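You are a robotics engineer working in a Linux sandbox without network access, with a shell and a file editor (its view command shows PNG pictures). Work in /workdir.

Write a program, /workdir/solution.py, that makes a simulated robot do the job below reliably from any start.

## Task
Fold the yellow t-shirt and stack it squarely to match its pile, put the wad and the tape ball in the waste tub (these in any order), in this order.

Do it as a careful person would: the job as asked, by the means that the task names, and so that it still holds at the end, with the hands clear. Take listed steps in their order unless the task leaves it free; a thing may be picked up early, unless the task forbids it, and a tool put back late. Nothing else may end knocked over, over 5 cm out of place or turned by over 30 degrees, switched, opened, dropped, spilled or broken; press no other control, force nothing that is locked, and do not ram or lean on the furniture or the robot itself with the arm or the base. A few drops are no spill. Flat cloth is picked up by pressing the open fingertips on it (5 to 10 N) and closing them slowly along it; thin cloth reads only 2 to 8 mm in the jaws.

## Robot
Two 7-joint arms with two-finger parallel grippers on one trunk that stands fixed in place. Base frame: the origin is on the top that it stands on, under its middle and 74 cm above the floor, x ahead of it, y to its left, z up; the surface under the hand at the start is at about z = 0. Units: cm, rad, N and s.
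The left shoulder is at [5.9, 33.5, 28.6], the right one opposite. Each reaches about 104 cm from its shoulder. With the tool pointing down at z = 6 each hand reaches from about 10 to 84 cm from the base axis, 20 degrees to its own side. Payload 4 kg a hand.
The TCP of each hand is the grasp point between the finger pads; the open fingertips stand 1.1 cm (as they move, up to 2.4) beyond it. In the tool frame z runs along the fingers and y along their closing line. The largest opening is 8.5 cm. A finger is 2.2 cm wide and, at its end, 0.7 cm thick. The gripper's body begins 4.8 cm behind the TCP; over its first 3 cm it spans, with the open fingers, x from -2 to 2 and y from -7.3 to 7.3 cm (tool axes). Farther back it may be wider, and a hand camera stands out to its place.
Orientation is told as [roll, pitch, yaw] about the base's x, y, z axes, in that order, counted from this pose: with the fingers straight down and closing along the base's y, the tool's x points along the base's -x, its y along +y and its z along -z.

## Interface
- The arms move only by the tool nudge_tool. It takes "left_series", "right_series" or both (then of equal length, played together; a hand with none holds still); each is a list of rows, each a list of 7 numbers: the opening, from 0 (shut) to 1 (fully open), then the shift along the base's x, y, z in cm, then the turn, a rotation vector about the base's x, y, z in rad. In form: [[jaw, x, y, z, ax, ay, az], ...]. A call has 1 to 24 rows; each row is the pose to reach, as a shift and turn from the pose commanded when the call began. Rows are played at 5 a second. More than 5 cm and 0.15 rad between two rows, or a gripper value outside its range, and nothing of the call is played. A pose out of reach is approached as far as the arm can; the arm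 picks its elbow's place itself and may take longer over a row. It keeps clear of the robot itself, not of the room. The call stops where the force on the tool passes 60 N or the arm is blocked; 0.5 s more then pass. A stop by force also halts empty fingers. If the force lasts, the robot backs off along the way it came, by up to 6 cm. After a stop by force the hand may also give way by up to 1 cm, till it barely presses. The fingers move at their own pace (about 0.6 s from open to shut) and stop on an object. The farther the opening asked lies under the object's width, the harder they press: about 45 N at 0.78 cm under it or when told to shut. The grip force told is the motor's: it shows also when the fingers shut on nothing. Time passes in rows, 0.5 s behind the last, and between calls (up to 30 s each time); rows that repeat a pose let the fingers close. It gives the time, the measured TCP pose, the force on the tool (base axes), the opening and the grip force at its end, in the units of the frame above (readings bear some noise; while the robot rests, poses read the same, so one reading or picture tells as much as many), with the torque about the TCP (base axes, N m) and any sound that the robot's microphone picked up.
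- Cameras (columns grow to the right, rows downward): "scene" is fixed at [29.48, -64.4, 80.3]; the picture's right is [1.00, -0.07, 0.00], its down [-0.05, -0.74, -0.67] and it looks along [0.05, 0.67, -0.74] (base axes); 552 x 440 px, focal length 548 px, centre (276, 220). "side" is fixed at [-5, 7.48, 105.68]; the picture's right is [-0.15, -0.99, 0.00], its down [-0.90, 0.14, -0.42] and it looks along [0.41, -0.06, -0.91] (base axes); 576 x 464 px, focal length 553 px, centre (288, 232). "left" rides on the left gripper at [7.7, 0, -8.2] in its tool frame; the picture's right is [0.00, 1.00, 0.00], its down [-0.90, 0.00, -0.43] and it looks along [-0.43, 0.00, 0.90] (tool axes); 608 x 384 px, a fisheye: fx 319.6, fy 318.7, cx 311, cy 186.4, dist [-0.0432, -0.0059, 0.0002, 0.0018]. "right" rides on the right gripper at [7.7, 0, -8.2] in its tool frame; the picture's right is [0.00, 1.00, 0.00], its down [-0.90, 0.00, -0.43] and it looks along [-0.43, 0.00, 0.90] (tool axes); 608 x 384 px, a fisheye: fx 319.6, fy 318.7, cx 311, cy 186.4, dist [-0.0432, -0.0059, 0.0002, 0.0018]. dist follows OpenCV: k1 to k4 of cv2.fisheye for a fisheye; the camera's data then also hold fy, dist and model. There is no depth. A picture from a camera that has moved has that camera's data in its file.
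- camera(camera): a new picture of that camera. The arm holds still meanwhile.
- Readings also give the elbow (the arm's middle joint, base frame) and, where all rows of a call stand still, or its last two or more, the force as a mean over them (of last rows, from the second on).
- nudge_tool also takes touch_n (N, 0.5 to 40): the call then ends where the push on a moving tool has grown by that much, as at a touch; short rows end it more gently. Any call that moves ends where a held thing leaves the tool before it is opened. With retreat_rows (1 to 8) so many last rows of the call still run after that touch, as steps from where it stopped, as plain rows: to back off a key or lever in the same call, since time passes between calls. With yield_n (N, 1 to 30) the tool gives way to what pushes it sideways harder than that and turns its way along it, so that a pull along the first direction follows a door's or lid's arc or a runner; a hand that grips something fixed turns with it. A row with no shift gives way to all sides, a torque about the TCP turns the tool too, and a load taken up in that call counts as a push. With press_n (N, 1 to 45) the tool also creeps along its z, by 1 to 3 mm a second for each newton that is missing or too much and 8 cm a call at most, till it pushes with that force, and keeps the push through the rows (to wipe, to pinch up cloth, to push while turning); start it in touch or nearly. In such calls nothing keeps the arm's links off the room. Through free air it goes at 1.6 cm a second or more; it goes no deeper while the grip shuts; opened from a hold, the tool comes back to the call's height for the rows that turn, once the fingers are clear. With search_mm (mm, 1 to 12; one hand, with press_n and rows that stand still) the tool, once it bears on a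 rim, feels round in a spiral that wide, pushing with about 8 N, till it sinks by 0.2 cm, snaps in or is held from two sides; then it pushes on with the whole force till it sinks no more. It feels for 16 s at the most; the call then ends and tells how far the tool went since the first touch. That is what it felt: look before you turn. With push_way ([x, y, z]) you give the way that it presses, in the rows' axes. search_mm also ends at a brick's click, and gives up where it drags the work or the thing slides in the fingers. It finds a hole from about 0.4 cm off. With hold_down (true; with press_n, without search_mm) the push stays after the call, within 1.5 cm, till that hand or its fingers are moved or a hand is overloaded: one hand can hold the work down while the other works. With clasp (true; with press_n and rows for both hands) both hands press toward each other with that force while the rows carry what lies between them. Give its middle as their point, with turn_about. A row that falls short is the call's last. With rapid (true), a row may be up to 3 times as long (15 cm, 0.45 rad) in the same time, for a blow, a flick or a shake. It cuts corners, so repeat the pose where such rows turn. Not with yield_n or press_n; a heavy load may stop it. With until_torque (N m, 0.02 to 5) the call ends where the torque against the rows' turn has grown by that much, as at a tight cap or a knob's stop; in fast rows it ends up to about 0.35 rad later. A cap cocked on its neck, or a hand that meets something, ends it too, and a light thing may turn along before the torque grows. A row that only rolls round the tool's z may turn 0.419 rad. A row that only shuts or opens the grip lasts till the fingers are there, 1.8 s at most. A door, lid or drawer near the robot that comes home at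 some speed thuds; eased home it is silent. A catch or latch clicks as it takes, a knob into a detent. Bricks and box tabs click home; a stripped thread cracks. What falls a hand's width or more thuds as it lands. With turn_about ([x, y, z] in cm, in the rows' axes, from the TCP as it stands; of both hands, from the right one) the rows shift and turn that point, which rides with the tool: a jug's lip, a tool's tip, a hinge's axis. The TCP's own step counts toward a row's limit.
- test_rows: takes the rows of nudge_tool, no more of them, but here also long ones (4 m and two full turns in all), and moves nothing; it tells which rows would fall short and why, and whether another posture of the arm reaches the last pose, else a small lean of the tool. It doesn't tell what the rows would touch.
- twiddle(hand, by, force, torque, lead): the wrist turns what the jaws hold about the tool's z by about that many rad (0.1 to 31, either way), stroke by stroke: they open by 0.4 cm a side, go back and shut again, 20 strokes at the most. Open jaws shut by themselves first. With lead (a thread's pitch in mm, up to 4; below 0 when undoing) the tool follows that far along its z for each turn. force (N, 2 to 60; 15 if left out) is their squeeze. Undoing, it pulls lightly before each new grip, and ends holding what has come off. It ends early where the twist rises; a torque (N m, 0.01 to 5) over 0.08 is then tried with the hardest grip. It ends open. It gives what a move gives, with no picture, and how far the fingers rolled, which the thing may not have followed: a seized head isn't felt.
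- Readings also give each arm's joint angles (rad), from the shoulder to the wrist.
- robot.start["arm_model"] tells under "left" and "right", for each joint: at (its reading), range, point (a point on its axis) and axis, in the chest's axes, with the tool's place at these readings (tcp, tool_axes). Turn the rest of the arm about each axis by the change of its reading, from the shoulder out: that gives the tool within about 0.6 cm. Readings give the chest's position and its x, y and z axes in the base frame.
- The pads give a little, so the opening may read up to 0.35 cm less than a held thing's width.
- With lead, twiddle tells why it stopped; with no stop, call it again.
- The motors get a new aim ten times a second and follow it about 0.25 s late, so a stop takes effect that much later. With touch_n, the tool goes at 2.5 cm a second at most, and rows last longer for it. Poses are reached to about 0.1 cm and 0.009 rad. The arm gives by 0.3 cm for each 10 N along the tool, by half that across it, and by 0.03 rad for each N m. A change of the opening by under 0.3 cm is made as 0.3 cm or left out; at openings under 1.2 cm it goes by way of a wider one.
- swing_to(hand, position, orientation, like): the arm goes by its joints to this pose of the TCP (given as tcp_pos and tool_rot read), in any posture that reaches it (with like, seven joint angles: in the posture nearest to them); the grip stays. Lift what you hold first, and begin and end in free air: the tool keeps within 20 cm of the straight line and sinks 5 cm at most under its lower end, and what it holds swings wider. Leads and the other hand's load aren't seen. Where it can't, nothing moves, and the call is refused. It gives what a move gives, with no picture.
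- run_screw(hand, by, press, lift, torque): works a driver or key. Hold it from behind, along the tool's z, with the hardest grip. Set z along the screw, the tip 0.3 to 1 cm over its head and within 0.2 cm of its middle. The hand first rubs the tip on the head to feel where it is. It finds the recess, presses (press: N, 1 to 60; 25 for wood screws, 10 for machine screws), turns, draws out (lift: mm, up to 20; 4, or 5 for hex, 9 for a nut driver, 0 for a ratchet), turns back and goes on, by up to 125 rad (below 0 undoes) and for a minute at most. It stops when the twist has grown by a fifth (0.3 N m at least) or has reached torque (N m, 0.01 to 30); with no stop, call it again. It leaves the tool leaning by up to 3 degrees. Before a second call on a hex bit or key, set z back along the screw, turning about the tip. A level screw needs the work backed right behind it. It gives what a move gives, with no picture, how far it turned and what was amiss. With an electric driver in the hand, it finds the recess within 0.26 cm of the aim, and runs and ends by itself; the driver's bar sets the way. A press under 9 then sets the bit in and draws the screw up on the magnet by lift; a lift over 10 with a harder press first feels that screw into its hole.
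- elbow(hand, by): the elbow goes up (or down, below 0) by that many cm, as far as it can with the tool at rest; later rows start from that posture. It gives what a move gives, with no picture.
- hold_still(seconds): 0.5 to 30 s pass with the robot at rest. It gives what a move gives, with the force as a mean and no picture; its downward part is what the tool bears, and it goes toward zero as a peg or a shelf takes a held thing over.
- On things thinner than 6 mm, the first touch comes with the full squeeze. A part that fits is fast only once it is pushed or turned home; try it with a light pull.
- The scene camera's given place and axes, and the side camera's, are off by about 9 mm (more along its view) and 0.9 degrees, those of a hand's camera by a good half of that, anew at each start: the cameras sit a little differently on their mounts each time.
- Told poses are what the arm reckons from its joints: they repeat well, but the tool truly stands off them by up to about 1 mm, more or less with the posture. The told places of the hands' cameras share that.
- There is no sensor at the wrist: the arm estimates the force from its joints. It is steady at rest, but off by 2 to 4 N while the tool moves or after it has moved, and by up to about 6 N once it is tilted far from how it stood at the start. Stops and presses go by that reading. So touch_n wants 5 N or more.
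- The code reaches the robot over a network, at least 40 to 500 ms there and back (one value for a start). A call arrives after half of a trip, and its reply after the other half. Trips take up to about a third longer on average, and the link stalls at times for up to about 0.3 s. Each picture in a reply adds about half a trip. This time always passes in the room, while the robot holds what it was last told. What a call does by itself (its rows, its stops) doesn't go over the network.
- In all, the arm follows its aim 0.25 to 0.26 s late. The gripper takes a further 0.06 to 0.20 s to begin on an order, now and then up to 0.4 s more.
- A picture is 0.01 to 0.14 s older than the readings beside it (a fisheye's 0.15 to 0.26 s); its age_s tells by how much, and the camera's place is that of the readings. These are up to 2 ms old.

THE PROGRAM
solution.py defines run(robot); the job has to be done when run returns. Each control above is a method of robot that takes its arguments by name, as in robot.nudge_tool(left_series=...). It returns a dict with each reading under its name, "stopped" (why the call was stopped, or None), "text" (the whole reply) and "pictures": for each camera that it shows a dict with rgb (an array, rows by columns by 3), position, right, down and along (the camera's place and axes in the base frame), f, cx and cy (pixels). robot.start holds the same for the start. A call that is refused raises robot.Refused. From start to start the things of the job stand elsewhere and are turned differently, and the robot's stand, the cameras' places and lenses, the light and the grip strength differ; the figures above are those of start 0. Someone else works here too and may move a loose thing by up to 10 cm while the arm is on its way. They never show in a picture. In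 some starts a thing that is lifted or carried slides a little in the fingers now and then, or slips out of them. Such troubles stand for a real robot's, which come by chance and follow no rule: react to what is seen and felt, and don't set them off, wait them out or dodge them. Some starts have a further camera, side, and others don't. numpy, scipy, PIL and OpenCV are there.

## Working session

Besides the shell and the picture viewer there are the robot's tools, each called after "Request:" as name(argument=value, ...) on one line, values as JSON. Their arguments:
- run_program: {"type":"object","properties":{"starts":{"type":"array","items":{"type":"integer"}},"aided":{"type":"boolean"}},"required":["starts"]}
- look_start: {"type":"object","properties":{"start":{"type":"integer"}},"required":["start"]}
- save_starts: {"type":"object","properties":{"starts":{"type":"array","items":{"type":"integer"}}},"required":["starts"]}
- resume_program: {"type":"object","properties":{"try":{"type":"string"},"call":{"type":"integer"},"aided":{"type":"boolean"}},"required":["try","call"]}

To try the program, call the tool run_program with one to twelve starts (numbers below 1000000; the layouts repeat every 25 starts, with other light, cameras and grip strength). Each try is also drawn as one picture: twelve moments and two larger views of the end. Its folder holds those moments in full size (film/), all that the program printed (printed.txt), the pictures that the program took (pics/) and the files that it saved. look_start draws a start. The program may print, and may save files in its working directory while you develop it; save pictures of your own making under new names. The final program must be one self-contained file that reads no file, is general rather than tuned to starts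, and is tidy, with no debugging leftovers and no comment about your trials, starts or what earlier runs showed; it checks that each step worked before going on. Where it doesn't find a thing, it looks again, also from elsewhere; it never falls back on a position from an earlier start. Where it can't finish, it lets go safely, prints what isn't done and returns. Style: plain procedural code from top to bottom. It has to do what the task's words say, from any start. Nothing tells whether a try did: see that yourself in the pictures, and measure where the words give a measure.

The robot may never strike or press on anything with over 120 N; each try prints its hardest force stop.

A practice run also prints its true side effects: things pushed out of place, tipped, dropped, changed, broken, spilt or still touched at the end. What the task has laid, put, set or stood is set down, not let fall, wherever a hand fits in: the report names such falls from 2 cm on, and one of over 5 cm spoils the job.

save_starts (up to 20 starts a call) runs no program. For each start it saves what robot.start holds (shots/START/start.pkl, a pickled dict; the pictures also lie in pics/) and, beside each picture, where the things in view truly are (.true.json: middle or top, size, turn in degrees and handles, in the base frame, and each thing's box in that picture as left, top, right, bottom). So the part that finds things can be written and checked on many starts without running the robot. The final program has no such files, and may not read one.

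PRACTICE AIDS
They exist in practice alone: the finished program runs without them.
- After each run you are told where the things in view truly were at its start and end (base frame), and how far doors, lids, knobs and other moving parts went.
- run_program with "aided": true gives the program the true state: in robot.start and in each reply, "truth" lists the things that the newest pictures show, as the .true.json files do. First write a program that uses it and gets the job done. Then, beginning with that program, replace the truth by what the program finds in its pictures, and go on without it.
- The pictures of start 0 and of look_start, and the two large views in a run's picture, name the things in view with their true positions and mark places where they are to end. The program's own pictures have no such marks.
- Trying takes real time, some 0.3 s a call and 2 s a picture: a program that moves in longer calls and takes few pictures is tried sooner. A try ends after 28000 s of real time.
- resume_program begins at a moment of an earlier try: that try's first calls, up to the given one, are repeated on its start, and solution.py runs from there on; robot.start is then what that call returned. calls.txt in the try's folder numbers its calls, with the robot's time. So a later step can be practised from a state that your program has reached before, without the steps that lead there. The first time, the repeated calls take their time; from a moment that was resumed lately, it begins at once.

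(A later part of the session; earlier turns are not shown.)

```bash
cd /workdir && sed -n 420,500p p4.py && cat p2.py p3.py
```

```text
        place = fit_litter(name, [take_view("left")], state["bench"] & (norm(GRID - before) < 14))
        if place is None:
            return False
        state[name] = place
        if norm(place - before) < 2:
            break
    if (move({"left": [pose(place - 1.2 * forward, 5.5)]})
            and move({"left": [pose(place + 0.3 * forward, 0.7)]}, touch_n=8)):
        move({"left": [pose(jaw=0)] * 3})
    move({"left": [pose(z=14)]}, step=3)
    return holding(["left"], 1.5)


def put_in_tub(name):
    """Set the thing down on the tub's floor, in its own half; tells whether it lies there."""
    for _ in range(6):
        if pick_up(name):
            tub = see_tub(jaw=0)[0]
            place = on_bench(tub, np.array([0.4, 2.4]) * (1 if name == "wad" else -1))
            # The fingers open along the tub; across it, their links would jam between its walls.
            travel({"left": pose(place, 14, easy_yaw("left", place, tub[2] + QUARTER), 0, 0)})
            if holding(["left"], 1.5) and move({"left": [pose(z=7.5)]}):
                move({"left": [pose(z=1.2)]}, touch_n=8)
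                move({"left": [pose(jaw=2 * LITTER_RADIUS + 0.9)] * 3 + [pose(z=14)]}, step=2)
            if lies_in_tub(name):
                return True
    return False


# ---------------------------------------------------------------------------- the job

def begin(robot):
    state.update(robot=robot, reading=robot.start, chest=np.array(robot.start["chest position"]),
                 mount={}, shoulder={}, pose={}, wanted={}, folds=[], clearance=2.5)
    for hand in HANDS:
        state["mount"][hand] = np.zeros(6)
        state["shoulder"][hand] = state["chest"] + robot.start["arm_model"][hand]["point"][0] * (1 - UP)
        yaw = easy_yaw(hand, read(hand, "tcp_pos")[:2]) - SIDE[hand] * read(hand, "joint angles")[6]
        state["pose"][hand] = state["wanted"][hand] = measured_pose(hand, pose(yaw=yaw, jaw=8.5))
    # Till the bench has been seen, the arms go little farther to the sides than they stand.
    state["walls"] = np.array([[0, side, max(46, side * read(hand, "tcp_pos")[1] + 12,
                                             side * read(hand, "elbow")[1] + 7)] for hand, side in SIDE.items()])
    state["parcels"] = np.array([[1, 0, 55]])


def clear_hands():
    """Set down what is still held, and lift the hands."""
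    full = [hand for hand in HANDS if state["pose"][hand][6] == 0 and holding([hand])]
    if full:
        move({hand: [pose(z=1.5)] for hand in full}, touch_n=8)
        move({hand: [pose(jaw=5.5)] * 3 for hand in full})
    move({hand: [pose(z=max(state["pose"][hand][2], 18))] for hand in HANDS})


def run(robot):
    begin(robot)
    to_do = {"shirt": "the shirt is not neatly on its pile",
             **{name: f"the {name} is not in the tub" for name in LITTER}}
    try:
        survey()
        if fold_and_stack():
            del to_do["shirt"]
        for name in LITTER:
            if put_in_tub(name):
                del to_do[name]
    except (RuntimeError, robot.Refused) as trouble:
        print(f"Stopped: {trouble}.")
    clear_hands()
    if to_do:
        print(f"Not done: {'; '.join(to_do.values())}.")

# ---------------------------------------------------------------------------- seeing

def past_fingers(right, down, jaw):
    """Whether pixels, counted from a hand picture's centre, see past the gripper."""
    between = (abs(right) < 84 - 0.1 * down) & (jaw > 8)
    fingers = (down > 42 - 1.5 * (8.5 - jaw)) & (abs(right) < 115 + 0.9 * down) & ~between
    return (np.hypot(right, down) < 295) & (abs(down) < 180) & ~fingers


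def make_view(hand, picture):
    """A picture with the bench's colour taken as white, and a mask of where the robot is not."""
    rgb = np.float32(picture["rgb"])
    view = {"hand": hand, "place": np.array(picture["position"], float), "lens": picture,
            "axes": np.array([picture["right"], picture["down"], picture["along"]], float)}
    rows, columns = np.indices(rgb.shape[:2])
    right, down = columns - picture["cx"], rows - picture["cy"]
    angle = np.hypot(right, down) / picture["f"] + 1e-6
    rays = np.dstack([right, down, angle * picture["f"] / np.tan(angle + 0.05 * angle ** 3)])
    rays = rays / norm(rays)[..., None] @ view["axes"]
    clear = angle < 0.96
    for arm in HANDS:
        for ball in arm_balls(arm, state["pose"][arm], read(arm, "elbow"))[12 * (arm == hand):]:
            toward = ball[:3] - view["place"]
            clear &= rays @ toward < np.sqrt(max(toward @ toward - (ball[3] + 1) ** 2, 0))
    pale = rgb[clear & (rgb.min(2) > 0.7 * rgb.max(2))]
    white = np.median(pale[pale.sum(1) >= np.median(pale.sum(1))], 0)
    colour = rgb / white
    gripper = ~past_fingers(right, down, state["pose"][hand][6])
    gripper &= (colour.max(2) < 0.55) & (np.ptp(colour, 2) < 0.1)
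    return {**view, "colour": colour, "clear": np.uint8(clear & ~grow(gripper, 0.5))}


def take_view(hand):
    return make_view(hand, state["robot"].camera(camera=hand)["pictures"][hand])


def camera_pose(view, errors=None):
    """The camera's place and axes, with the error of its mount taken out."""
    error = (errors or state["mount"])[view["hand"]]
    return view["place"] + error[:3] @ view["axes"], rotation(error[3:]).T @ view["axes"]


def project(view, points):
    place, axes = camera_pose(view)
    lens, local = view["lens"], (points - place) @ axes.T
    off_axis = np.maximum(norm(local[..., :2]), 1e-9)
    angle = np.arctan2(off_axis, local[..., 2])
    scale = angle * np.polyval([*lens["dist"][::-1], 1], angle ** 2) / off_axis
    pixels = local[..., :2] * scale[..., None] * [lens["f"], lens["fy"]] + [lens["cx"], lens["cy"]]
    return np.float32(pixels - 0.5)


def flatten(view, z):
    """The view on the bench's grid at height z, and where it shows that grid."""
    pixels = project(view, at_height(GRID, z))
    return (cv2.remap(view["colour"], pixels, None, cv2.INTER_LINEAR, borderMode=cv2.BORDER_REPLICATE),
            cv2.remap(view["clear"], pixels, None, cv2.INTER_NEAREST) > 0)


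def calibrate(views):
    """The errors of the cameras' mounts that make the rays to common features meet."""
    sift = cv2.SIFT_create(1500, contrastThreshold=0.012, enable_precise_upscale=True)
    features = []
    for view in views:
        colour, seen = flatten(view, 4)
        grey = np.uint8(np.clip(180 * colour.mean(2), 0, 255))
        keys, marks = sift.detectAndCompute(grey, np.uint8(shrink(seen, 1.6)))
        if len(keys) > 1:
            points = at_height(CORNER + np.array([key.pt for key in keys]) / PER_CM, 4)
            place, axes = camera_pose(view)
            rays = (points - place) @ axes.T
            features.append((view, points, rays / norm(rays)[:, None], marks))
    pairs = []
    for one, two in itertools.combinations(features, 2):
        matches = [(best.queryIdx, best.trainIdx)
                   for best, second in cv2.BFMatcher().knnMatch(one[3], two[3], k=2)
                   if best.distance < 0.7 * second.distance
                   and norm(one[1][best.queryIdx] - two[1][best.trainIdx]) < 5]
        if matches and norm(one[0]["place"] - two[0]["place"]) > 4:
            first, second = np.transpose(matches)
            pairs.append((one[0], one[2][first], two[0], two[2][second]))

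    def errors(x):
        return dict(zip(HANDS, x.reshape(2, 6) * [0.3, 0.3, 0.4, 0.006, 0.006, 0.006]))

    def residuals(x, tolerance):
        misses = [x]
        for view_a, rays_a, view_b, rays_b in pairs:
            (from_a, axes_a), (from_b, axes_b) = (camera_pose(v, errors(x)) for v in (view_a, view_b))
            a, b = rays_a @ axes_a, rays_b @ axes_b
            across_a, across_b = np.cross(from_b - from_a, a), np.cross(from_b - from_a, b)
            miss = (across_a * b).sum(1) / np.hypot(norm(across_a), norm(across_b)) / tolerance
            misses.append(np.sign(miss) * np.sqrt(2 * np.log1p(miss ** 2)))
        return np.concatenate(misses)

    x = np.zeros(12)
    for tolerance in (0.01, 0.003, 0.0015):
        x = least_squares(residuals, x, args=(tolerance,)).x
    state["mount"] = errors(x)


def disc(radius):
    return cv2.getStructuringElement(cv2.MORPH_ELLIPSE, (2 * round(radius * PER_CM) + 1,) * 2)


def grow(mask, radius):
    return cv2.dilate(np.uint8(mask), disc(radius)) > 0


def shrink(mask, radius):
    return cv2.erode(np.uint8(mask), disc(radius)) > 0


def filled(outline):
    cells = np.int32(np.round((outline - CORNER) * PER_CM))
    return cv2.fillPoly(np.zeros(GRID.shape[:2], np.uint8), [cells], 1) > 0


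def sample(layer, points):
    cells = np.moveaxis((points - CORNER)[..., ::-1] * PER_CM, -1, 0)
    return ndimage.map_coordinates(np.float32(layer), cells, order=1, mode="nearest")


def area(outline):
    return cv2.contourArea(np.float32(outline))


def centre(outline):
    moments = cv2.moments(np.float32(outline))
    return np.array([moments["m10"], moments["m01"]]) / moments["m00"]


def outlines(mask, least):
    """Anticlockwise outlines of the mask's parts that are over `least` cm2, largest first."""
    found = cv2.findContours(np.uint8(mask), cv2.RETR_EXTERNAL, cv2.CHAIN_APPROX_NONE)[0]
    found = [CORNER + cells[::-1, 0] / PER_CM for cells in found]
    return sorted((outline for outline in found if area(outline) > least), key=area, reverse=True)


def is_yellow(colour):
    red, green, blue = np.moveaxis(colour, -1, 0)
    return grow(shrink((blue < 0.6 * green) & (green > 0.68 * red) & (green < red), 0.2), 0.2)


def is_brown(colour):
    red, green, blue = np.moveaxis(colour, -1, 0)
    return (blue < 0.55 * red) & (green < 0.7 * red) & (red > 0.2)


def is_grey(colour):
    return colour.min(-1) > 0.8 * colour.max(-1)


def is_bench(colour):
    return is_grey(colour) & (colour.mean(-1) > 0.5)


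def blue_patches(colour, outline):
    """Outlines of the blue part of the print, which is on the front of a shirt."""
    return outlines(filled(outline) & (colour[..., 2] > 1.25 * colour[..., 0]), 12)


def square_corners(outline, leg):
    """The outline's right-angled corners with straight legs: (flaw, place, way along each leg)."""
    closed = np.vstack([outline, outline[:1]])
    along = np.r_[0, np.cumsum(norm(np.diff(closed, axis=0)))]
    points = np.column_stack([np.interp(np.arange(0, along[-1], 0.1), along, c) for c in closed.T])
    points = ndimage.gaussian_filter1d(points, 1.5, axis=0, mode="wrap")
    ahead, behind = (np.roll(points, shift, 0) - points for shift in (-20, 20))
    angle = (heading(behind.T) - heading(ahead.T)) % (2 * np.pi)
    sharpest = angle == ndimage.minimum_filter1d(angle, 30, mode="wrap")
    corners = []
    for i in np.flatnonzero(sharpest & (angle < 2.4)):
        legs = [points.take(i + sign * np.arange(3 + leg, 10 * leg, dtype=int), 0, mode="wrap")
                for sign in (1, -1)]
        fits = [np.linalg.svd(part - part.mean(0), full_matrices=False) for part in legs]
        ways = np.array([fit.Vh[0] * np.sign(fit.Vh[0] @ (part[-1] - part[0]))
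                         for fit, part in zip(fits, legs)])
        if abs(ways[0] @ ways[1]) < 0.6:
            back = np.linalg.solve(ways.T * [1, -1], legs[0].mean(0) - legs[1].mean(0))[0]
            place = legs[0].mean(0) - back * ways[0]
            crooked = sum(fit.S[1] / fit.S[0] for fit in fits)
            blunt = norm(points - place).min() / leg
            corners.append((abs(ways[0] @ ways[1]) + 2 * crooked + blunt, place, ways))
    return corners


def blur(layer, width):
    return cv2.GaussianBlur(np.float32(layer), (0, 0), width * PER_CM)


def merged(views, heights, measure):
    """Per cell, the views' median of a measure's least value over the heights; nan where unseen."""
    layers = []
    for view in views:
        flats = [flatten(view, z) for z in heights]
        layers.append(np.min([np.where(seen, measure(colour), np.nan) for colour, seen in flats], 0))
    return np.ma.median(np.ma.masked_invalid(layers), 0).filled(np.nan)


# ---------------------------------------------------------------------------- looking

def hidden_share(q, points):
    """The share of the points that the camera of a hand in this pose would not show."""
    x, y, z = ((at_height(points, 1) - q[:3]) @ tool_axes(q) - CAMERA).T
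    down, along = -0.9 * x - 0.43 * z, -0.43 * x + 0.9 * z
    scale = 315 * np.arctan2(np.hypot(y, down), along) / np.hypot(y, down)
    return 1 - past_fingers(y * scale, down * scale, q[6]).mean()


def look_at(points, height, attempt=0, hands=HANDS, jaw=8.5):
    """A view of the points from above; every further attempt looks from somewhere else."""
    middle = (points.min(0) + points.max(0)) / 2
    over, height = middle + 4 * min(attempt, 2) * unit(2.4 * attempt), height + 4 * attempt
    choices = []
    for hand in hands:
        rest = {OTHER[hand]: out_of_the_way(OTHER[hand], middle)}
        for turn, back in itertools.product(np.linspace(-2.4, 2.4, 7), (0, 0.22)):
            yaw = easy_yaw(hand, over) + turn
            q = pose(over + back * height * unit(yaw), height, yaw, -(0.2 + back) * unit(yaw), jaw)
            q[:3] -= tool_axes(q) @ CAMERA
            eased, cost = ease({hand: q}, others=rest)
            slant = norm((q[:3] + tool_axes(eased[hand]) @ CAMERA)[:2] - over) / height
            cost += 20 * hidden_share(eased[hand], points) + 8 * slant ** 2 + 0.2 * abs(turn)
            cost += 0.1 * max(25 - cdist(arm_balls(OTHER[hand], rest[OTHER[hand]])[:15, :2], points).min(), 0)
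            choices.append((cost, hand, {**eased, **rest}))
    _, hand, goals = cheapest(choices)
    travel(goals)
    return take_view(hand)


def ring(middle, radius):
    return middle + radius * unit(np.linspace(0, 2 * np.pi, 16, endpoint=False)).T


def fit_tub(views, about):
    """The frame of the dark grey box of the tub's size that is headed about so, or None."""
    dark = merged(views, (0, TUB_HEIGHT), lambda colour: 1 - colour.max(2))
    tinted = merged(views, (3,), lambda colour: blur(np.ptp(colour, 2) / (colour.max(2) + 0.05), 0.3))
    likely = (blur((dark > 0.3) & (tinted < 0.25), 4) > 0.45) & (norm(GRID) > 20)
    places = GRID[::2, ::2][likely[::2, ::2], None]
    dark = blur(np.nan_to_num(dark, nan=0.5), 0.15)
    inside, outside = (np.concatenate(np.linspace(corners, np.roll(corners, 1, 0), 14)[1:-1])
                       for corners in (box(np.zeros(3), TUB_SIZE + more) for more in (-0.9, 0.9)))
    fits = [(-0.09, None)]
    for turned in (about + np.linspace(-0.6, 0.6, 31))[:, None] * UP if len(places) else []:
        steps = sample(dark, on_bench(turned, inside) + places) - sample(dark, on_bench(turned, outside) + places)
        # The side that is in the wall's shadow counts little.
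        contrast = np.sort(np.minimum(steps, 0.3).reshape(len(places), -1, 4).mean(1)) @ [0.1, 0.3, 0.3, 0.3]
        fits.append((-contrast.max(), turned + np.r_[places[contrast.argmax(), 0], 0]))
    return cheapest(fits)[1]


def fit_litter(name, views, allowed):
    """The place of the white creased wad or of the brown ball within the allowed cells, or None."""
    score = 0
    for view in views:
        colour, seen = flatten(view, 1.8)
        if name == "wad":
            grey = blur(colour.mean(2), 0.15)
            plain = ~grow(shrink(~is_bench(colour), 0.5), 1.7)
            sign = np.minimum(abs(grey - blur(grey, 0.5)) / 0.03, 1) * plain
        else:
            sign = is_brown(colour)
        spot = blur(sign, 1.2) - 1.5 * blur(sign, 4)
        score = score + spot * ((spot > 0.08) & shrink(seen, 2) & allowed)
    if score.max() < 0.15:
        return None
    peak = GRID[np.unravel_index(score.argmax(), score.shape)]
    return GRID[(norm(GRID - peak) < 4) & (score > 0.4 * score.max())].mean(0)


def inside_walls(margin):
    return (GRID @ state["walls"][:, :2].T < state["walls"][:, 2] - margin).all(2)


def fit_parcels(views):
    """Heading and distance of the row of parcels: the line along which colour sets in most sharply."""
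    cells, rises = GRID[merged(views, (0,), is_grey) < 0.5], []
    for angle in np.radians(np.arange(-70, 70, 0.5)):
        counts, distances = np.histogram(cells @ unit(angle), 280, (30, 100))
        rise = ndimage.gaussian_filter1d(np.float32(counts), 3, order=1)
        rises.append((rise.max(), angle, distances[rise.argmax()]))
    return max(rises)[1:]


def map_room(views, ahead, depth):
    """Set the arms' limits, and how far each cell is from the nearest thing beside the shirt."""
    forward, left, tub, heap = unit(ahead), unit(ahead + QUARTER), state["tub"], state["shirt"]
    state["parcels"] = np.array([[*forward, depth]])
    state["walls"] = np.array([[*left, tub[:2] @ left + TUB_SIZE[1] / 2 + 3], [*forward, depth + 11],
                               [*-left, max(49, 36 - centre(heap) @ left)]])
    bare = shrink(grow((merged(views, (0,), is_bench) >= 0.5) | grow(filled(heap), 3), 0.6), 0.6)
    feet = norm(GRID[:, :, None] - [shoulder("left")[:2], shoulder("right")[:2], [0, 0]]).min(2)
    bare = (bare | (feet < 9)) & (feet > 5.5) & inside_walls([0, 11, 0])
    parts = ndimage.label(shrink(grow(bare, 2.8), 4) & inside_walls([2, 12, 2]) & (feet > 12))[0]
    state["bench"] = (parts == np.bincount(parts[parts > 0]).argmax()) & ~filled(box(tub, TUB_SIZE + 2))
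    for name in LITTER:
        state[name] = fit_litter(name, views, state["bench"])
        if state[name] is not None:
            bare &= norm(GRID - state[name]) > LITTER_RADIUS
    inward, outward = (ndimage.distance_transform_edt(mask) for mask in (bare, ~bare))
    state["room"] = (inward - outward) / PER_CM


def take_stock(views):
    """Find the tub, the pile and the crumpled shirt in the views; tells whether all are there."""
    calibrate(views)
    ahead, depth = fit_parcels(views)
    tub = fit_tub(views, ahead)
    yellow = outlines(shrink(grow(merged(views, (2,), is_yellow) >= 0.5, 0.8), 0.8), 150)[:2]
    if tub is None or len(yellow) < 2:
        return False
    heap, pile = sorted(yellow, key=lambda outline: area(outline) / rectangle(outline, 0)[1].prod())
    state.update(tub=tub, shirt=heap, pile=rectangle(pile, ahead))
    map_room(views, ahead, depth)
    return True


def survey():
    """Look over the bench with both hands, from more places if something is missing."""
    views = [make_view(hand, state["robot"].start["pictures"][hand]) for hand in HANDS]
    start = dict(state["pose"])
    middle = (start["left"][1] + start["right"][1]) / 2
    for ahead, aside, turn in ((42, 15, 1.5), (43, 19, 0), (32, 25, -0.5), (52, 15, 0.5), (27, 14, 0)):
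        goals = {}
        for hand, q in start.items():
            xy = np.array([ahead, middle + SIDE[hand] * aside])
            yaw = easy_yaw(hand, xy) + turn * np.sign(q[3] - easy_yaw(hand, q[:2]))
            goals[hand] = pose(xy, 40, yaw, -0.25 * unit(yaw), 8.5)
        travel(goals)
        views += [take_view(hand) for hand in HANDS]
        if len(views) > 4 and take_stock(views):
            return
    require(False, "the shirt, its pile or the tub is not to be seen")


def see_cloth(expected, z, without=None):
    """Colours and outline of the yellow cloth near where it is expected, seen whole from above."""
    for attempt in range(5):
        reach = norm(expected - centre(expected)).max()
        margin = centre(expected) + (1 + 3 / reach) * (expected - centre(expected))
        colour, seen = flatten(look_at(margin, np.clip(30 + reach, 42, 56), attempt), z)
        cloth = shrink(grow(is_yellow(colour), 0.4), 0.4)
        found = outlines(cloth if without is None else cloth & ~grow(filled(without), 1.5), 100)
        if found:
            expected = min(found, key=lambda outline: norm(centre(outline) - centre(margin)))
            if sample(shrink(seen, 0.5), expected).mean() > 0.995 - 0.02 * attempt:
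                return colour, expected
    return require(False, "the cloth is not to be seen")


def see_shirt(z=0.3):
    colour, state["shirt"] = see_cloth(state["shirt"], z, without=box(*state["pile"]))
    return colour, state["shirt"]


def see_pile():
    """The pile's frame, headed for its collar (away from the print), and its size."""
    colour, outline = see_cloth(box(*state["pile"]), PILE_HEIGHT - 1)
    patches = blue_patches(colour, outline)
    require(patches, "the pile's print is not to be seen")
    state["pile"] = rectangle(outline, heading(centre(outline) - centre(patches[0])))
    return state["pile"]


def see_tub(jaw=8.5):
    """The tub's frame and the view that shows it."""
    for attempt in range(4):
        view = look_at(box(state["tub"], TUB_SIZE + 6), 36, attempt, ["left"], jaw)
        tub = fit_tub([view], state["tub"][2])
        if tub is not None and norm(tub[:2] - state["tub"][:2]) < 15:
            state["tub"] = tub
            return tub, view
    return require(False, "the tub is not to be seen")


def see_litter(name):
    """Look where the thing was last seen, then all over the bench."""
    places = [] if state[name] is None else [state[name]] * 2
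    places += list(on_bench(state["tub"], [[12, -12], [12, -38], [-10, -12], [0, -60]]))
    for attempt, place in enumerate(places):
        view = look_at(ring(place, 12), 38, min(attempt, 1))
        state[name] = fit_litter(name, [view], state["bench"] & (norm(GRID - place) < 25))
        if state[name] is not None:
            return state[name]
    return require(False, f"the {name} is not to be seen")
```

```bash
cd /workdir && cat mk.py x8.py x3.py t33.py ed.py dv.py; ls
```

```text
"""mk.py [python expression for go's further arguments]: writes a dev solution.py"""
import sys,time,shutil,os
import dv
os.makedirs('/workdir/ver',exist_ok=True);n='m'+time.strftime('%d%H%M%S');shutil.copy('/workdir/main.py',f'/workdir/ver/{n}.py')
open('/workdir/solution.py','w').write(f'''import sys
sys.path[:0]=['/workdir','/workdir/ver']
import wrapdev, {n} as M
def run(robot):
    wrapdev.go(M,robot,{sys.argv[1] if len(sys.argv)>1 else ''})
''')
import cv2,numpy as np,pickle
def hook(M):
    S=M.state;on=[0];n=[0]
    def snap(tag):
        ps={};t=None
        for h in M.HANDS+('scene',):
            r=S['robot'].camera(camera=h);ps[h]=r['pictures'][h]
            t=next((x for x in r.get('truth') or [] if x['name']=='yellow t-shirt'),t)
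        pickle.dump((ps,dict(S['pose']),t,S['mount'],S['pile']),open(f'h{n[0]}.pk','wb'));n[0]+=1
        g=M.between(S['pose']['left'][:2],S['pose']['right'][:2])
        if t:
            with open('log.txt','a') as f: print('SNAP',tag,'neck',M.in_frame(g,t['neck'][:2]),t['neck'][2],'corners',np.c_[M.in_frame(g,np.array(t['corners'])[:,:2]),np.array(t['corners'])[:,2]].ravel(),file=f)
    top=M.turn_onto_pile
    def f(*a):
        on[0]=1;r=top(*a);on[0]=0;return r
    M.turn_onto_pile=f
    c=M.carry
    def carry(w,*a):
        if on[0]: snap('before carry')
        return c(w,*a)
    M.carry=carry
    l=M.let_go
    def let_go(*a):
        if on[0]: snap('before release')
        l(*a)
        if on[0]: snap('released')
    M.let_go=let_go
def body(M):
    def f(frame):
        hook(M);M.turn_onto_pile(frame);M.covers_pile()
    return f
def whole(M):
    def f(robot):
        hook(M);M.begin(robot);M.survey();M.fold_and_stack()
    return f
def body(M):
    def f(robot):
        M.begin(robot);M.survey();M.fold_and_stack()
    return f
from rv import *
ims=[]
for r in sys.argv[2:]:
  for n in sys.argv[1]:
    ps,P,t,m,pile=pickle.load(open(f'runs/{r}/h{n}.pk','rb'))
    ims+=[ps[h]['rgb'][...,::-1].copy() for h in HANDS]
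save(ims,2)
import glob
def rep(a,b,n=1):
    hit=[f for f in sorted(glob.glob('/workdir/p[0-9].py')) if a in open(f).read()]
    assert len(hit)==1 or (n==0 and hit),(a,hit)
    for f in hit:
        s=open(f).read();assert n==0 or s.count(a)==n,(a,s.count(a));open(f,'w').write(s.replace(a,b))
def fn(src):
    """replace whole top-level functions by name"""
    import re
    for part in re.split(r'\n\n\n(?=def )',src.strip('\n')):
        name=re.match(r'def (\w+)',part)[1]
        for f in sorted(glob.glob('/workdir/p[0-9].py')):
            s=open(f).read();m=re.search(r'^def '+name+r'\(.*?(?=\n\n\n|\n*\Z)',s,re.S|re.M)
            if m: open(f,'w').write(s[:m.start()]+part+s[m.end():]);last=(f,part);break
        else:
            s=open(last[0]).read();open(last[0],'w').write(s.replace(last[1],last[1]+'\n\n\n'+part));last=(last[0],part)
def rm(name):
    import re
    for f in sorted(glob.glob('/workdir/p[0-9].py')):
        s=open(f).read();m=re.search(r'\n\n\ndef '+name+r'\(.*?(?=\n\n\n|\n*\Z)',s,re.S)
        if m: open(f,'w').write(s[:m.start()]+s[m.end():]);return
    assert 0,name
import pickle,glob,numpy as np,cv2,types,sys,time
from mont import mont
np.set_printoptions(suppress=True,precision=2,linewidth=200)
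def build():
    src=''.join(open(f'/workdir/p{i}.py').read() for i in range(1,9) if glob.glob(f'/workdir/p{i}.py'))
    open('/workdir/main.py','w').write(src.rstrip()+'\n')
import os
if not os.environ.get("NOBUILD"): build()
import main as M
from main import *
def setup(read):
    state.update(reading=read,shoulder={'left':np.array([6,33,28.58]),'right':np.array([6,-33,28.58])},chest=np.array([0,0,28.58]))
    state.setdefault('mount',{h:np.zeros(6) for h in HANDS});state.setdefault('walls',np.array([[0,1,46.]]))
    state['pose']={h:measured_pose(h,pose(yaw=0,jaw=8.5)) for h in HANDS};state['wanted']=dict(state['pose'])
def old_view(f):
    c=pickle.load(open(f,'rb'));setup(c['read']);v=make_view('left' if '_left_' in f else 'right',c);v['truth']=c.get('truth');return v
def show(im,box=None,s=1):
    if im.dtype==bool: im=np.uint8(im)*255
    elif im.dtype!=np.uint8: im=np.uint8(np.clip(im*190,0,255))
    if im.ndim==2: im=np.dstack([im]*3)
    if box is not None:
        a=np.int32((np.array(box).reshape(2,2).T-CORNER)*PER_CM);a=np.maximum(a,0);im=im[a[0,1]:a[1,1],a[0,0]:a[1,0]]
    im=np.ascontiguousarray(im.transpose(1,0,2)[::-1,::-1,::-1])
    return cv2.resize(im,None,fx=s,fy=s,interpolation=cv2.INTER_AREA if s<1 else cv2.INTER_CUBIC)
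def draw(im,P,col=(1.3,0,0),closed=True,t=1):
    P=np.int32(np.round((np.atleast_2d(P)[:,:2]-CORNER)*PER_CM))
    if len(P)==1: cv2.circle(im,tuple(P[0].tolist()),2*t,col,-1)
    else: cv2.polylines(im,[P],closed,col,t)
def save(ims,cols,labels=None): cv2.imwrite('/workdir/v/a.png',mont(ims,cols,1,labels))
__pycache__
bak
cal.py
cm.py
cm2.py
dv.py
e1.py
e2.py
e3.py
e4.py
e5.py
e6.py
e7.py
ed.py
em.py
em2.py
exp_fold.py
exp_stack.py
fake.py
fk.sh
ikfit.py
lg.sh
lib.py
main.py
mk.py
mont.py
ov.py
ov2.py
p1.py
p2.py
p3.py
p4.py
pics
pm.py
runs
rv.py
shots
sm.sh
solution.py
start0
t1.py
t10.py
t11.py
t12.py
t13.py
t14.py
t15.py
t16.py
t17.py
t18.py
t19.py
t2.py
t20.py
t21.py
t22.py
t23.py
t24.py
t25.py
t26.py
t27.py
t28.py
t29.py
t3.py
t30.py
t31.py
t32.py
t33.py
t34.py
t35.py
t36.py
t37.py
t38.py
t39.py
t4.py
t40.py
t41.py
t5.py
t6.py
t7.py
t8.py
t9.py
tr.py
v
ver
wrapdev.py
x1.py
x2.py
x3.py
x4.py
x5.py
x6.py
x7.py
x8.py
```

```bash
cd /workdir && cat wrapdev.py rv.py sm.sh t34.py; ls runs/046_start216; cat runs/046_start216/log.txt | cut -c1-330 | head -70
```

```text
import sys,os,time,pickle,traceback,builtins
import numpy as np,cv2
np.set_printoptions(suppress=True,precision=1,linewidth=250)
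def go(M,robot,body=None,resume=None,limit=3):
    S=M.state;t0=time.time();N={'call':0 if resume is None else resume[1],'pic':0}
    def log(*a):
        with open('log.txt','a') as f: builtins.print(*a,file=f)
    def short(x):
        if isinstance(x,np.ndarray): return np.array2string(x,precision=2) if x.size<9 else f'<{x.shape}>'
        if isinstance(x,(tuple,list)): return '('+', '.join(map(short,x))+')' if len(x)<5 else f'<{len(x)}>'
        if isinstance(x,dict): return '{'+','.join(map(str,x))[:12]+'}'
        if isinstance(x,float): return f'{x:.2f}'
        return str(x)
    class R:
        start=robot.start;Refused=robot.Refused
        def __getattr__(s,name):
            def f(**k):
                try: r=getattr(robot,name)(**k)
                except robot.Refused as e: log('   ! refused',name,str(e)[:200]);raise
                N['call']+=1
                if r.get('truth'): N['truth']=r['truth']
                if name!='camera':
                    log(f"    #{N['call']} {name[:5]} {len(k.get('left_series') or k.get('right_series') or [])} t={r['time_s']:.0f}",*[f"| {np.array(r[h+'_tcp_pos'])} F{np.array(r[h+'_contact_force']).round()} w{r[h+'_width']} e{np.array(r[h+'_elbow']).round()} j7 {r[h+'_joint angles'][6]:.1f}" for h in M.HANDS if h+'_series' in k or k.get('hand')==h])
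                    for l in r['text'].split('\n'):
                        if not(l.startswith(('left_','right_','chest','time_s','hardest','stops so')) or 'joints allow' in l or not l.strip()): log('   !',l[:240])
                    if r['stopped']: log('   ! STOP',r['stopped'])
                return r
            return f
    def traced(name):
        g=getattr(M,name)
        def f(*a,**k):
            if name in SAVE: pickle.dump(({k:v for k,v in S.items() if k!='robot'},a,dict(robot.start,pictures=None) if resume is None else N['start']),open(f"st_{N['call']:03d}_{name}.pk",'wb'));log(f"> {name} at #{N['call']}")
            r=g(*a,**k)
            log(f"{name}{short(a)[:60]} -> {short(r)} #{N['call']} wall={time.time()-t0:.0f}",*([[float(M.read(h,'width')) for h in a[0]]] if name in('pinch','scoop') else []))
            if name in('carry','pinch','scoop','fold_side','fold_hem_up','lies_flat','covers_pile') and (r is None or r is False or r is np.False_):
                N['fails']=N.get('fails',0)+(1 if name in('pinch','scoop','lies_flat') else 4)
                if N['fails']>=limit: raise KeyError('dev abort')
            return r
        setattr(M,name,f)
    SAVE=('spread_shirt','fold_side','fold_hem_up','turn_onto_pile','covers_pile','put_in_tub')
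    for n in SAVE+('take_stock','best_place','find_hem','lies_flat','pinch','scoop','carry','see_pile','see_tub','see_litter','pick_up','lies_in_tub','shake_out','lay_by_hem','draw_in','unfold')+tuple(getattr(M,'_T',())):
        if hasattr(M,n): traced(n)
    tv=M.make_view
    def make_view(hand,p):
        v=tv(hand,p);N['pic']+=1
        pickle.dump({**p,'rgb':cv2.imencode('.png',p['rgb'])[1],'hand':hand,'pose':dict(S['pose']),'mount':S['mount'],'truth':N.pop('truth',None),'read':{k:x for k,x in S['reading'].items() if k not in('pictures','truth','text','arm_model')}},open(f"v{N['call']:03d}{hand[0]}.pk",'wb'))
        return v
    M.make_view=make_view
    sc=M.see_cloth
    def see_cloth(*a,**k):
        col,out=sc(*a,**k);c=M.centre(out);im=np.uint8(np.clip(col*190,0,255))
        cv2.polylines(im,[np.int32(np.round((M.box(*S['pile'])-M.CORNER)*M.PER_CM))],True,(255,0,0))
        im=cv2.getRectSubPix(im,(360,360),tuple(map(float,((c-M.CORNER)*M.PER_CM).round())))
        cv2.imwrite(f"c{N['call']:03d}.png",im.transpose(1,0,2)[::-1,::-1,::-1])
        f,s=M.rectangle(out,0);log(f"  cloth #{N['call']} rect {f[:2]} {np.degrees(f[2]):.0f} {s} area {M.area(out):.0f}")
        return col,out
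    M.see_cloth=see_cloth
    r=R()
    try:
        if resume is None: (body or M.run)(r)
        else:
            import glob
            st,args,N['start']=pickle.load(open(sorted(glob.glob(f'/workdir/runs/{resume[0]}/st_{resume[1]:03d}_*.pk'))[0],'rb'))
            R.start=N['start'];S.update(st,robot=r,reading=robot.start);body(*args)
    except Exception: log(traceback.format_exc());builtins.print(traceback.format_exc()[-60:])
    log('END wall',round(time.time()-t0))
from dv import *
def load(f):
    c=pickle.load(open(f,'rb'));c['rgb']=cv2.imdecode(c['rgb'],1)
    state.update(reading=c['read'],pose=c['pose'],mount=c['mount'],chest=np.array([0,0,28.58]))
    state.setdefault('shoulder',{'left':np.array([6,33,28.58]),'right':np.array([6,-33,28.58])})
    v=make_view(c['hand'],c);v['truth']=c['truth'];return v
def st(run,name,k=0):
    s,a,start=pickle.load(open(sorted(glob.glob(f'runs/{run}/st_*_{name}.pk'))[k],'rb'));state.update({'clearance':2.5,**s});return a
def cloth(run,n,z=.3,near=None,pile=False):
    v=load(glob.glob(f'runs/{run}/v{n:03d}?.pk')[0]);col,seen=flatten(v,z);m=shrink(grow(is_yellow(col),.4),.4)
    if not pile: m&=~grow(filled(box(*state['pile'])),1.5)
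    o=outlines(m,100);return col,(o[0] if near is None else min(o,key=lambda o:norm(centre(o)-near))),v
def cs(run): return [int(f[-7:-4]) for f in sorted(glob.glob(f'runs/{run}/c[0-9]*.png'))]
def shirt_truth(v): return [t for t in v['truth'] or [] if t['name']=='yellow t-shirt']
def stm(run,name,k=0):
    s,a,start=pickle.load(open(sorted(glob.glob(f'runs/{run}/st_*_{name}.pk'))[k],'rb'));state.update({'clearance':2.5,**s})
    state['robot']=type('R',(),{'start':start});return a
for d in runs/$1_start${2:-*}; do echo "== $d"; grep -v '^    #\|^>\|^unfold.*#.\ \|^find_hem\|^shake_out\|^lay_by\|^take_stock\|^see_tub\|^see_litter\|^put_in_tub\|^see_pile\|STOP\|changed by as much\|^carry.*True\|^pick_up.*True\|^lies_in_tub.*True\|^  File\|^    \|^Traceb\|^  cloth\|can: row 1$' $d/log.txt | sed 's/^\([a-z_]*\)(.* -> /\1 /; s/ wall=[0-9]*//; s/out of reach, approached as far as the arm can/OOR/; s/  */ /g' | cut -c1-120 | tr '\n' ';'; echo; done
from t27 import *
for r in sys.argv[1:]:
  for d in sorted(glob.glob(f'runs/{r}*')):
    run=d[5:];L=open(d+'/log.txt').read()
    if 'covers_pile()' not in L: continue
    st(run,'covers_pile');pile,size=state['pile'];n=cs(run)[-1]
    col,o,v=cloth(run,n,5,pile[:2],True);P=in_frame(pile,o)
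    b=truths(run,'yellow t-shirt')[-1];c=in_frame(pile,np.array(b['corners'])[:,:2]);c=c[np.argsort(np.arctan2(*(c-c.mean(0)).T[::-1]))]
    pt=blue_patches(col,o)[0];r_,s_=rectangle(o,pile[2]);pr=rectangle(pt,pile[2])[0]
    print(run[1:3],run[9:].ljust(3),state['size'],'ext',P.min(0),P.max(0),'rect',in_frame(pile,r_[:2]),f'{np.degrees(wrap(r_[2]-pile[2])):.1f}',s_,'patch',in_frame(pile,centre(pt)),f'{np.degrees(wrap(pr[2]-pile[2])):.1f}','| true',c.ravel(),in_frame(pile,b['neck'][:2]))
c089.png
c092.png
c120.png
calls.txt
film
film.png
h0.pk
h1.pk
h2.pk
h3.pk
log.txt
pics
printed.txt
solution.py
st_085_turn_onto_pile.pk
st_116_covers_pile.pk
v089l.pk
v092r.pk
v120l.pk
> turn_onto_pile at #85
    #86 swing 0 t=349 | [23.9 12.1 34.7] F[1. 0. 0.] w3.59 e[ 6. 34. 71.] j7 -2.0
    #87 swing 0 t=352 | [ 44.  -33.   20.4] F[-0.  1.  0.] w8.48 e[ 18. -34.  69.] j7 0.0
    #88 nudge 1 t=353 | [23.9 12.1 34.6] F[0. 0. 0.] w8.53 e[ 6. 34. 71.] j7 -2.0 | [ 44.  -33.   20.4] F[-0.  1.  0.] w8.48 e[ 18. -34.  69.] j7 0.0
  cloth #89 rect [27.3 16.9] -22 [21.9 18.1] area 362
see_pile() -> ([27.27 16.95 -0.39], [21.89 18.06]) #89 wall=13
    #90 swing 0 t=361 | [44.  33.  20.4] F[-1.  0. -1.] w8.53 e[18. 34. 69.] j7 -0.0
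    #91 swing 0 t=364 | [ 19.5 -14.5  34.2] F[2. 2. 0.] w8.48 e[ -3. -45.  68.] j7 0.0
  cloth #92 rect [22.8 -8.8] 38 [18.8 21.8] area 381
    #93 swing 0 t=375 | [ 24.2 -21.3  16.3] F[2. 1. 0.] w8.48 e[ 11. -30.  70.] j7 3.0
    #94 swing 0 t=380 | [ 35.7 -12.5  16.3] F[1. 1. 0.] w8.53 e[25. 14. 61.] j7 -1.4
    #95 nudge 1 t=382 | [ 35.7 -12.5  16.3] F[2. 0. 0.] w4.43 e[25. 14. 61.] j7 -1.4 | [ 24.2 -21.3  16.3] F[2. 1. 0.] w4.41 e[ 11. -30.  70.] j7 3.0
    #96 nudge 15 t=386 | [ 34.6 -11.1   3.2] F[ 1. -1.  4.] w0.8 e[31.  6. 49.] j7 -1.4 | [ 22.8 -19.5   3.3] F[ 2. -1.  6.] w0.67 e[ 26. -24.  65.] j7 2.6
scoop<5> -> True #96 wall=58 [0.8, 0.67]
SNAP before carry neck [-17.8  -0.8] 0.2 corners [  0.7  -8.8   0.9   0.7   8.6   1.8 -17.2   8.3   0.5 -17.8  -8.3   2.3]
    #100 nudge 24 t=393 | [27.2 -2.3 27.9] F[-1.  0. -1.] w0.71 e[13. 24. 69.] j7 -1.5 | [ 15.5 -11.8  27.9] F[ 2.  3. -3.] w0.63 e[ -4. -40.  69.] j7 2.8
    #101 nudge 24 t=398 | [41.7 17.  30.2] F[-1. -1. -0.] w0.71 e[15. 28. 70.] j7 -1.3 | [34.8  3.4 30.1] F[ 1.  1. -1.] w0.63 e[ 15. -27.  69.] j7 2.8
    #102 nudge 2 t=400 | [42.9 18.7 30.2] F[-2. -2.  1.] w0.71 e[15. 29. 69.] j7 -1.3 | [36.5  4.9 30. ] F[ 2.  1. -1.] w0.63 e[ 16. -26.  69.] j7 2.8
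carry({left,right}, 1.50) -> True #102 wall=164
    #103 hold_ 0 t=403
SNAP before carry neck [1.8 0.5] 7.3 corners [ 3.5 -7.7 11.4  1.3  8.8 22.  -4.9  7.7 11.6 -5.6 -6.7 10.5]
    #107 nudge 24 t=410 | [26.6 25.3 14.1] F[-1. -0. -0.] w0.71 e[10. 31. 70.] j7 -1.1 | [20.9 11.5 14.1] F[ 4.  1. -0.] w0.61 e[ 20. -17.  65.] j7 2.6
    #108 nudge 6 t=412 | [23.2 27.1  7.9] F[ 3. -2.  2.] w0.71 e[22. 30. 67.] j7 -0.6 | [17.1 13.1  8. ] F[3. 0. 2.] w0.61 e[ 19. -12.  62.] j7 2.4
carry({left,right}, 1.50) -> True #108 wall=255
SNAP before release neck [19.6  2.3] 4.1 corners [20.5 -5.7  4.7 17.8 11.   5.1 -0.2  9.   4.5 -0.2 -8.9  5.5]
    #112 nudge 9 t=416 | [21.6 27.6  9.7] F[-0. -1. -1.] w3.57 e[19. 30. 69.] j7 -0.7 | [15.5 13.8  9.8] F[ 1.  1. -0.] w3.59 e[ 19. -12.  63.] j7 2.5
    #113 nudge 2 t=418 | [21.1 27.5 17.8] F[ 1. -0.  1.] w3.57 e[ 1. 36. 70.] j7 -1.2 | [15.6 13.7 17.9] F[ 1.  1. -0.] w3.59 e[ 18. -17.  65.] j7 2.6
SNAP released neck [21.2  2.2] 4.2 corners [22.  -5.7  4.7 19.5 10.8  5.  -0.9  8.3  6.4  0.8 -9.2  5.3]
turn_onto_pile([14.61  0.66 -0.88]) -> True #116 wall=292
> covers_pile at #116
    #117 swing 0 t=428 | [ 44.  -33.1  20.4] F[1. 2. 0.] w3.59 e[ 18. -33.  69.] j7 0.0
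    #118 swing 0 t=432 | [18.8  5.1 38.4] F[-1.  2.  1.] w3.57 e[ 8. 26. 70.] j7 -2.4
    #119 nudge 1 t=434 | [18.9  5.1 38.4] F[-1.  2.  1.] w8.53 e[ 8. 26. 70.] j7 -2.4 | [ 44.  -33.   20.4] F[1. 2. 0.] w3.59 e[ 18. -33.  69.] j7 0.0
  cloth #120 rect [28.4 17.5] -22 [23.3 20.4] area 410
covers_pile() -> True #120 wall=305
END wall 305
```

```bash
cd /workdir && grep -n '^ *9[3-7]\b' runs/046_start216/calls.txt | cut -c1-400; cat fake.py | head -60; cat t27.py
```

```text
93:93 374.9 s swing_to
94:94 379.7 s swing_to
95:95 381.6 s nudge_tool
96:96 385.7 s nudge_tool
97:97 385.9 s camera
"""kinematic stand-in for the robot, with a scripted shirt"""
from dv import *
import json,os
def truth(s):
    T={}
    for f in glob.glob(f'shots/{s}/pics/*.true.json'):
        d=json.load(open(f));d=d if isinstance(d,list) else d.get('things',d)
        for t in d:
            if 'centre' in t and not(t['name'].startswith('folded yellow') and t['centre'][2]<2): T[t['name']]=t
    return T
NM=['near','far','bend','straight','roll','axis']+[f'hit{i}' for i in range(17)]+[f'self{i}' for i in range(8)]+[f'wall{i}' for i in range(22)]+['floor']*7+['parcel']*7
class Fake:
    class Refused(Exception):pass
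    def __init__(s,n):
        s.start=pickle.load(open(f'shots/{n}/start.pkl','rb'));s.r=dict(s.start);s.j={h:np.array(s.start[h+'_joint angles']) for h in HANDS};s.rows=0;s.q={};s.calls=0;s.sw=0;s.t=0;s.tag='';s.worst={}
    def note(s,k,v):
        if v<=0: return
        import traceback
        fs=traceback.extract_stack();key=(s.calls,'>'.join(f.name for f in fs if f.filename.endswith('main.py') and f.name not in('play','move'))[-32:])
        w=s.worst.setdefault(key,{})
        if v>w.get(k,0):
            w[k]=round(float(v),1)
            if v>=max(x for x in w.values() if not isinstance(x,str))-.06: w['at']=' '.join(np.array2string(s.q.get(h,state['pose'][h])[:6],precision=1,separator=',').replace(' ','') for h in HANDS)
    def nudge_tool(s,**k):
        s.calls+=1;hs=[h for h in HANDS if h+'_series' in k];m=3 if k.get('rapid') else 1
        b={h:(np.array(s.r[h+'_tcp_pos']),Rotation.from_euler('xyz',s.r[h+'_tool_rot'])) for h in hs};s.r=dict(s.r);keep=state['reading']
        for i in range(len(k[hs[0]+'_series'])):
            s.rows+=1
            for h in hs:
                w=np.array(k[h+'_series'][i]);p=b[h][0]+w[1:4];R=Rotation.from_rotvec(w[4:])*b[h][1]
                if norm(p-s.r[h+'_tcp_pos'])>5*m or (R*Rotation.from_euler('xyz',s.r[h+'_tool_rot']).inv()).magnitude()>.15*m: s.note('ROW',1)
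                s.r[h+'_tcp_pos']=p;s.r[h+'_tool_rot']=R.as_euler('xyz');s.r[h+'_width']=max(w[0]*8.5,4 if 'tub' in s.tag else .9)
                state['reading']=s.r;s.q[h]=measured_pose(h,0);s.j[h]=follow(h,s.j[h],s.q[h]);s.upd(h)
                rg=np.array(s.start['arm_model'][h]['range']);ex=np.maximum(rg[:,0]-s.j[h],s.j[h]-rg[:,1]);c=chain(h,s.j[h]);d=norm(c[2]-p)+20*norm(rotation_vector(c[3]@tool_axes(s.q[h]).T));s.note(f'{h[0]}j{ex.argmax()+1}',d*(d>.3))
            e=strain({h:s.q.get(h,state['pose'][h]) for h in HANDS},HANDS);s.note('LR'[e.argmax()//(len(e)//2)]+NM[e.argmax()%(len(e)//2)],e.max()*(e.max()>2.0))
        state["reading"]=keep;s.r["stopped"]=None;return s.r
    def upd(s,h): s.r[h+'_joint angles']=s.j[h];s.r[h+'_elbow']=chain(h,s.j[h])[0][3]
    def elbow(s,hand,by): return s.swing_to(hand,upright_joints(hand,state['pose'][hand]),s.r[hand+'_tcp_pos'],s.r[hand+'_tool_rot'])
    def swing_to(s,hand,like,position,orientation):
        s.sw+=1;s.calls+=1;s.note('heldswing',0*state['pose'][hand][2]*(state['pose'][hand][6]==0 and 'tub' not in s.tag))
        q=pose_of(hand,like,np.array(position),Rotation.from_euler('xyz',orientation).as_matrix()@FINGERS_DOWN,0);j=follow(hand,np.array(like),q)
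        c=chain(hand,j)
        if norm(c[2]-position)+20*norm(rotation_vector(c[3]@tool_axes(q).T))>.3: s.note('UNREACH',1)
        s.t+=1+abs(j-s.j[hand]).max()*3
        for jj in np.linspace(s.j[hand],j,20):
            s.q[hand]=pose_of(hand,jj,*chain(hand,jj)[2:],0);e=strain({h:s.q.get(h,state['pose'][h]) for h in HANDS},[hand]);e[:6]=0;s.note('sw'+hand[0]+NM[e.argmax()],e.max()*(e.max()>2.0));s.note('sink',10-s.q[hand][2])
        s.j[hand]=j;s.q[hand]=q;s.r=dict(s.r);s.r[hand+'_tcp_pos']=np.array(position);s.r[hand+'_tool_rot']=orientation;s.upd(hand);return s.r
def sim(n,verbose=False):
    T=truth(n);r=Fake(n);begin(r);c=lambda k:np.array(T[k]['centre'][:2]);turn=-np.pi/4 if n%25 in(12,13,18) else 0
    tub=np.r_[c('waste tub'),turn];R=in_frame(tub,GRID);heap=c('yellow t-shirt')
    feet=norm(GRID[:,:,None]-[[6,33],[6,-33],[0,0]]).min(2)
    pile=(np.r_[c('folded yellow t-shirt'),wrap(np.radians(T['folded yellow t-shirt']['yaw']+90))],np.array([22.4,18.7]))
    bare=(R[...,0]<29)&(R[...,1]<8)&~((R[...,1]<-93)&(R[...,0]<9))&(feet>5.5)&~filled(box(*pile))&(norm(GRID-c('wad'))>2.2)&(norm(GRID-c('tape ball'))>2.2)&(GRID[...,0]>-3)
    f,l=frame_axes(tub);W=np.array([[*l,tub[:2]@l+8.5],[*f,tub[:2]@f+40],[*-l,max(49,36-heap@l)]])
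    def stock(v): state.update(tub=tub,pile=pile,shirt=ring(heap,12),walls=W,parcels=W[1:2]-[0,0,11],size=pile[1],bench=bare,room=(ndimage.distance_transform_edt(bare)-ndimage.distance_transform_edt(~bare))/PER_CM,**{k:c(k) for k in LITTER});return True
    M.take_stock=stock;M.take_view=lambda h:r.__dict__.update(cam=h);M.make_view=lambda *a:None
    def look(e):
        reach=norm(e-centre(e)).max();look_at(centre(e)+(1+3/reach)*(e-centre(e)),np.clip(30+reach,42,56));0
    dense=lambda P:np.concatenate(np.linspace(P,np.roll(P,-1,0),60,endpoint=False).transpose(1,0,2))
    F=[];bp=best_place
from rv import *
import re
np.set_printoptions(precision=1)
def truths(run,name,upto=999):
    out=[]
    for f in sorted(glob.glob(f'runs/{run}/v*.pk')):
        if int(f[-7:-4])<=upto: out+=[x for x in pickle.load(open(f,'rb'))['truth'] or [] if x['name']==name]
    return out
if __name__=='__main__':
 for r in sys.argv[1:]:
  for d in sorted(glob.glob(f'runs/{r}*')):
    run=d[5:];L=open(d+'/log.txt').read()
    if 'covers_pile' not in L: continue
    frame=st(run,'turn_onto_pile')[0];near=centre(state['shirt']);st(run,'covers_pile');pile,size=state['pile']
    ways=state['folds'][-1][0];n=int(re.findall(r'scoop.*#(\d+)',L)[-1])
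    g0=between(ways['left'][0,:2],ways['right'][0,:2]);g1=between(ways['left'][-1,:2],ways['right'][-1,:2])
    a=truths(run,'yellow t-shirt',n)[-1];b=truths(run,'yellow t-shirt')[-1]
    p=[x for x in truths(run,'folded yellow t-shirt') if list(x.values())[1][2]>2][-1]
    if 0: print(p)
    tp=np.r_[list(p.values())[1][:2],np.radians([v for k,v in p.items() if 'turn' in k or 'yaw' in k][0]+90)]
    def cn(t,f):
        c=in_frame(f,np.array(t['corners'])[:,:2]);return c[np.argsort(np.arctan2(*(c-c.mean(0)).T[::-1]))].ravel()
    print(run[1:3],run[9:].ljust(2),'pile err',in_frame(tp,pile[:2]),f'{np.degrees(wrap(pile[2]-tp[2])):.1f}',size,'| before neck',in_frame(g0,a['neck'][:2]),'c',in_frame(g0,a['centre'][:2]),'| after neck',in_frame(g1,b['neck'][:2]),'c',in_frame(g1,b['centre'][:2]),'| true',cn(b,tp),in_frame(tp,b['neck'][:2]),b['top_z'])
```

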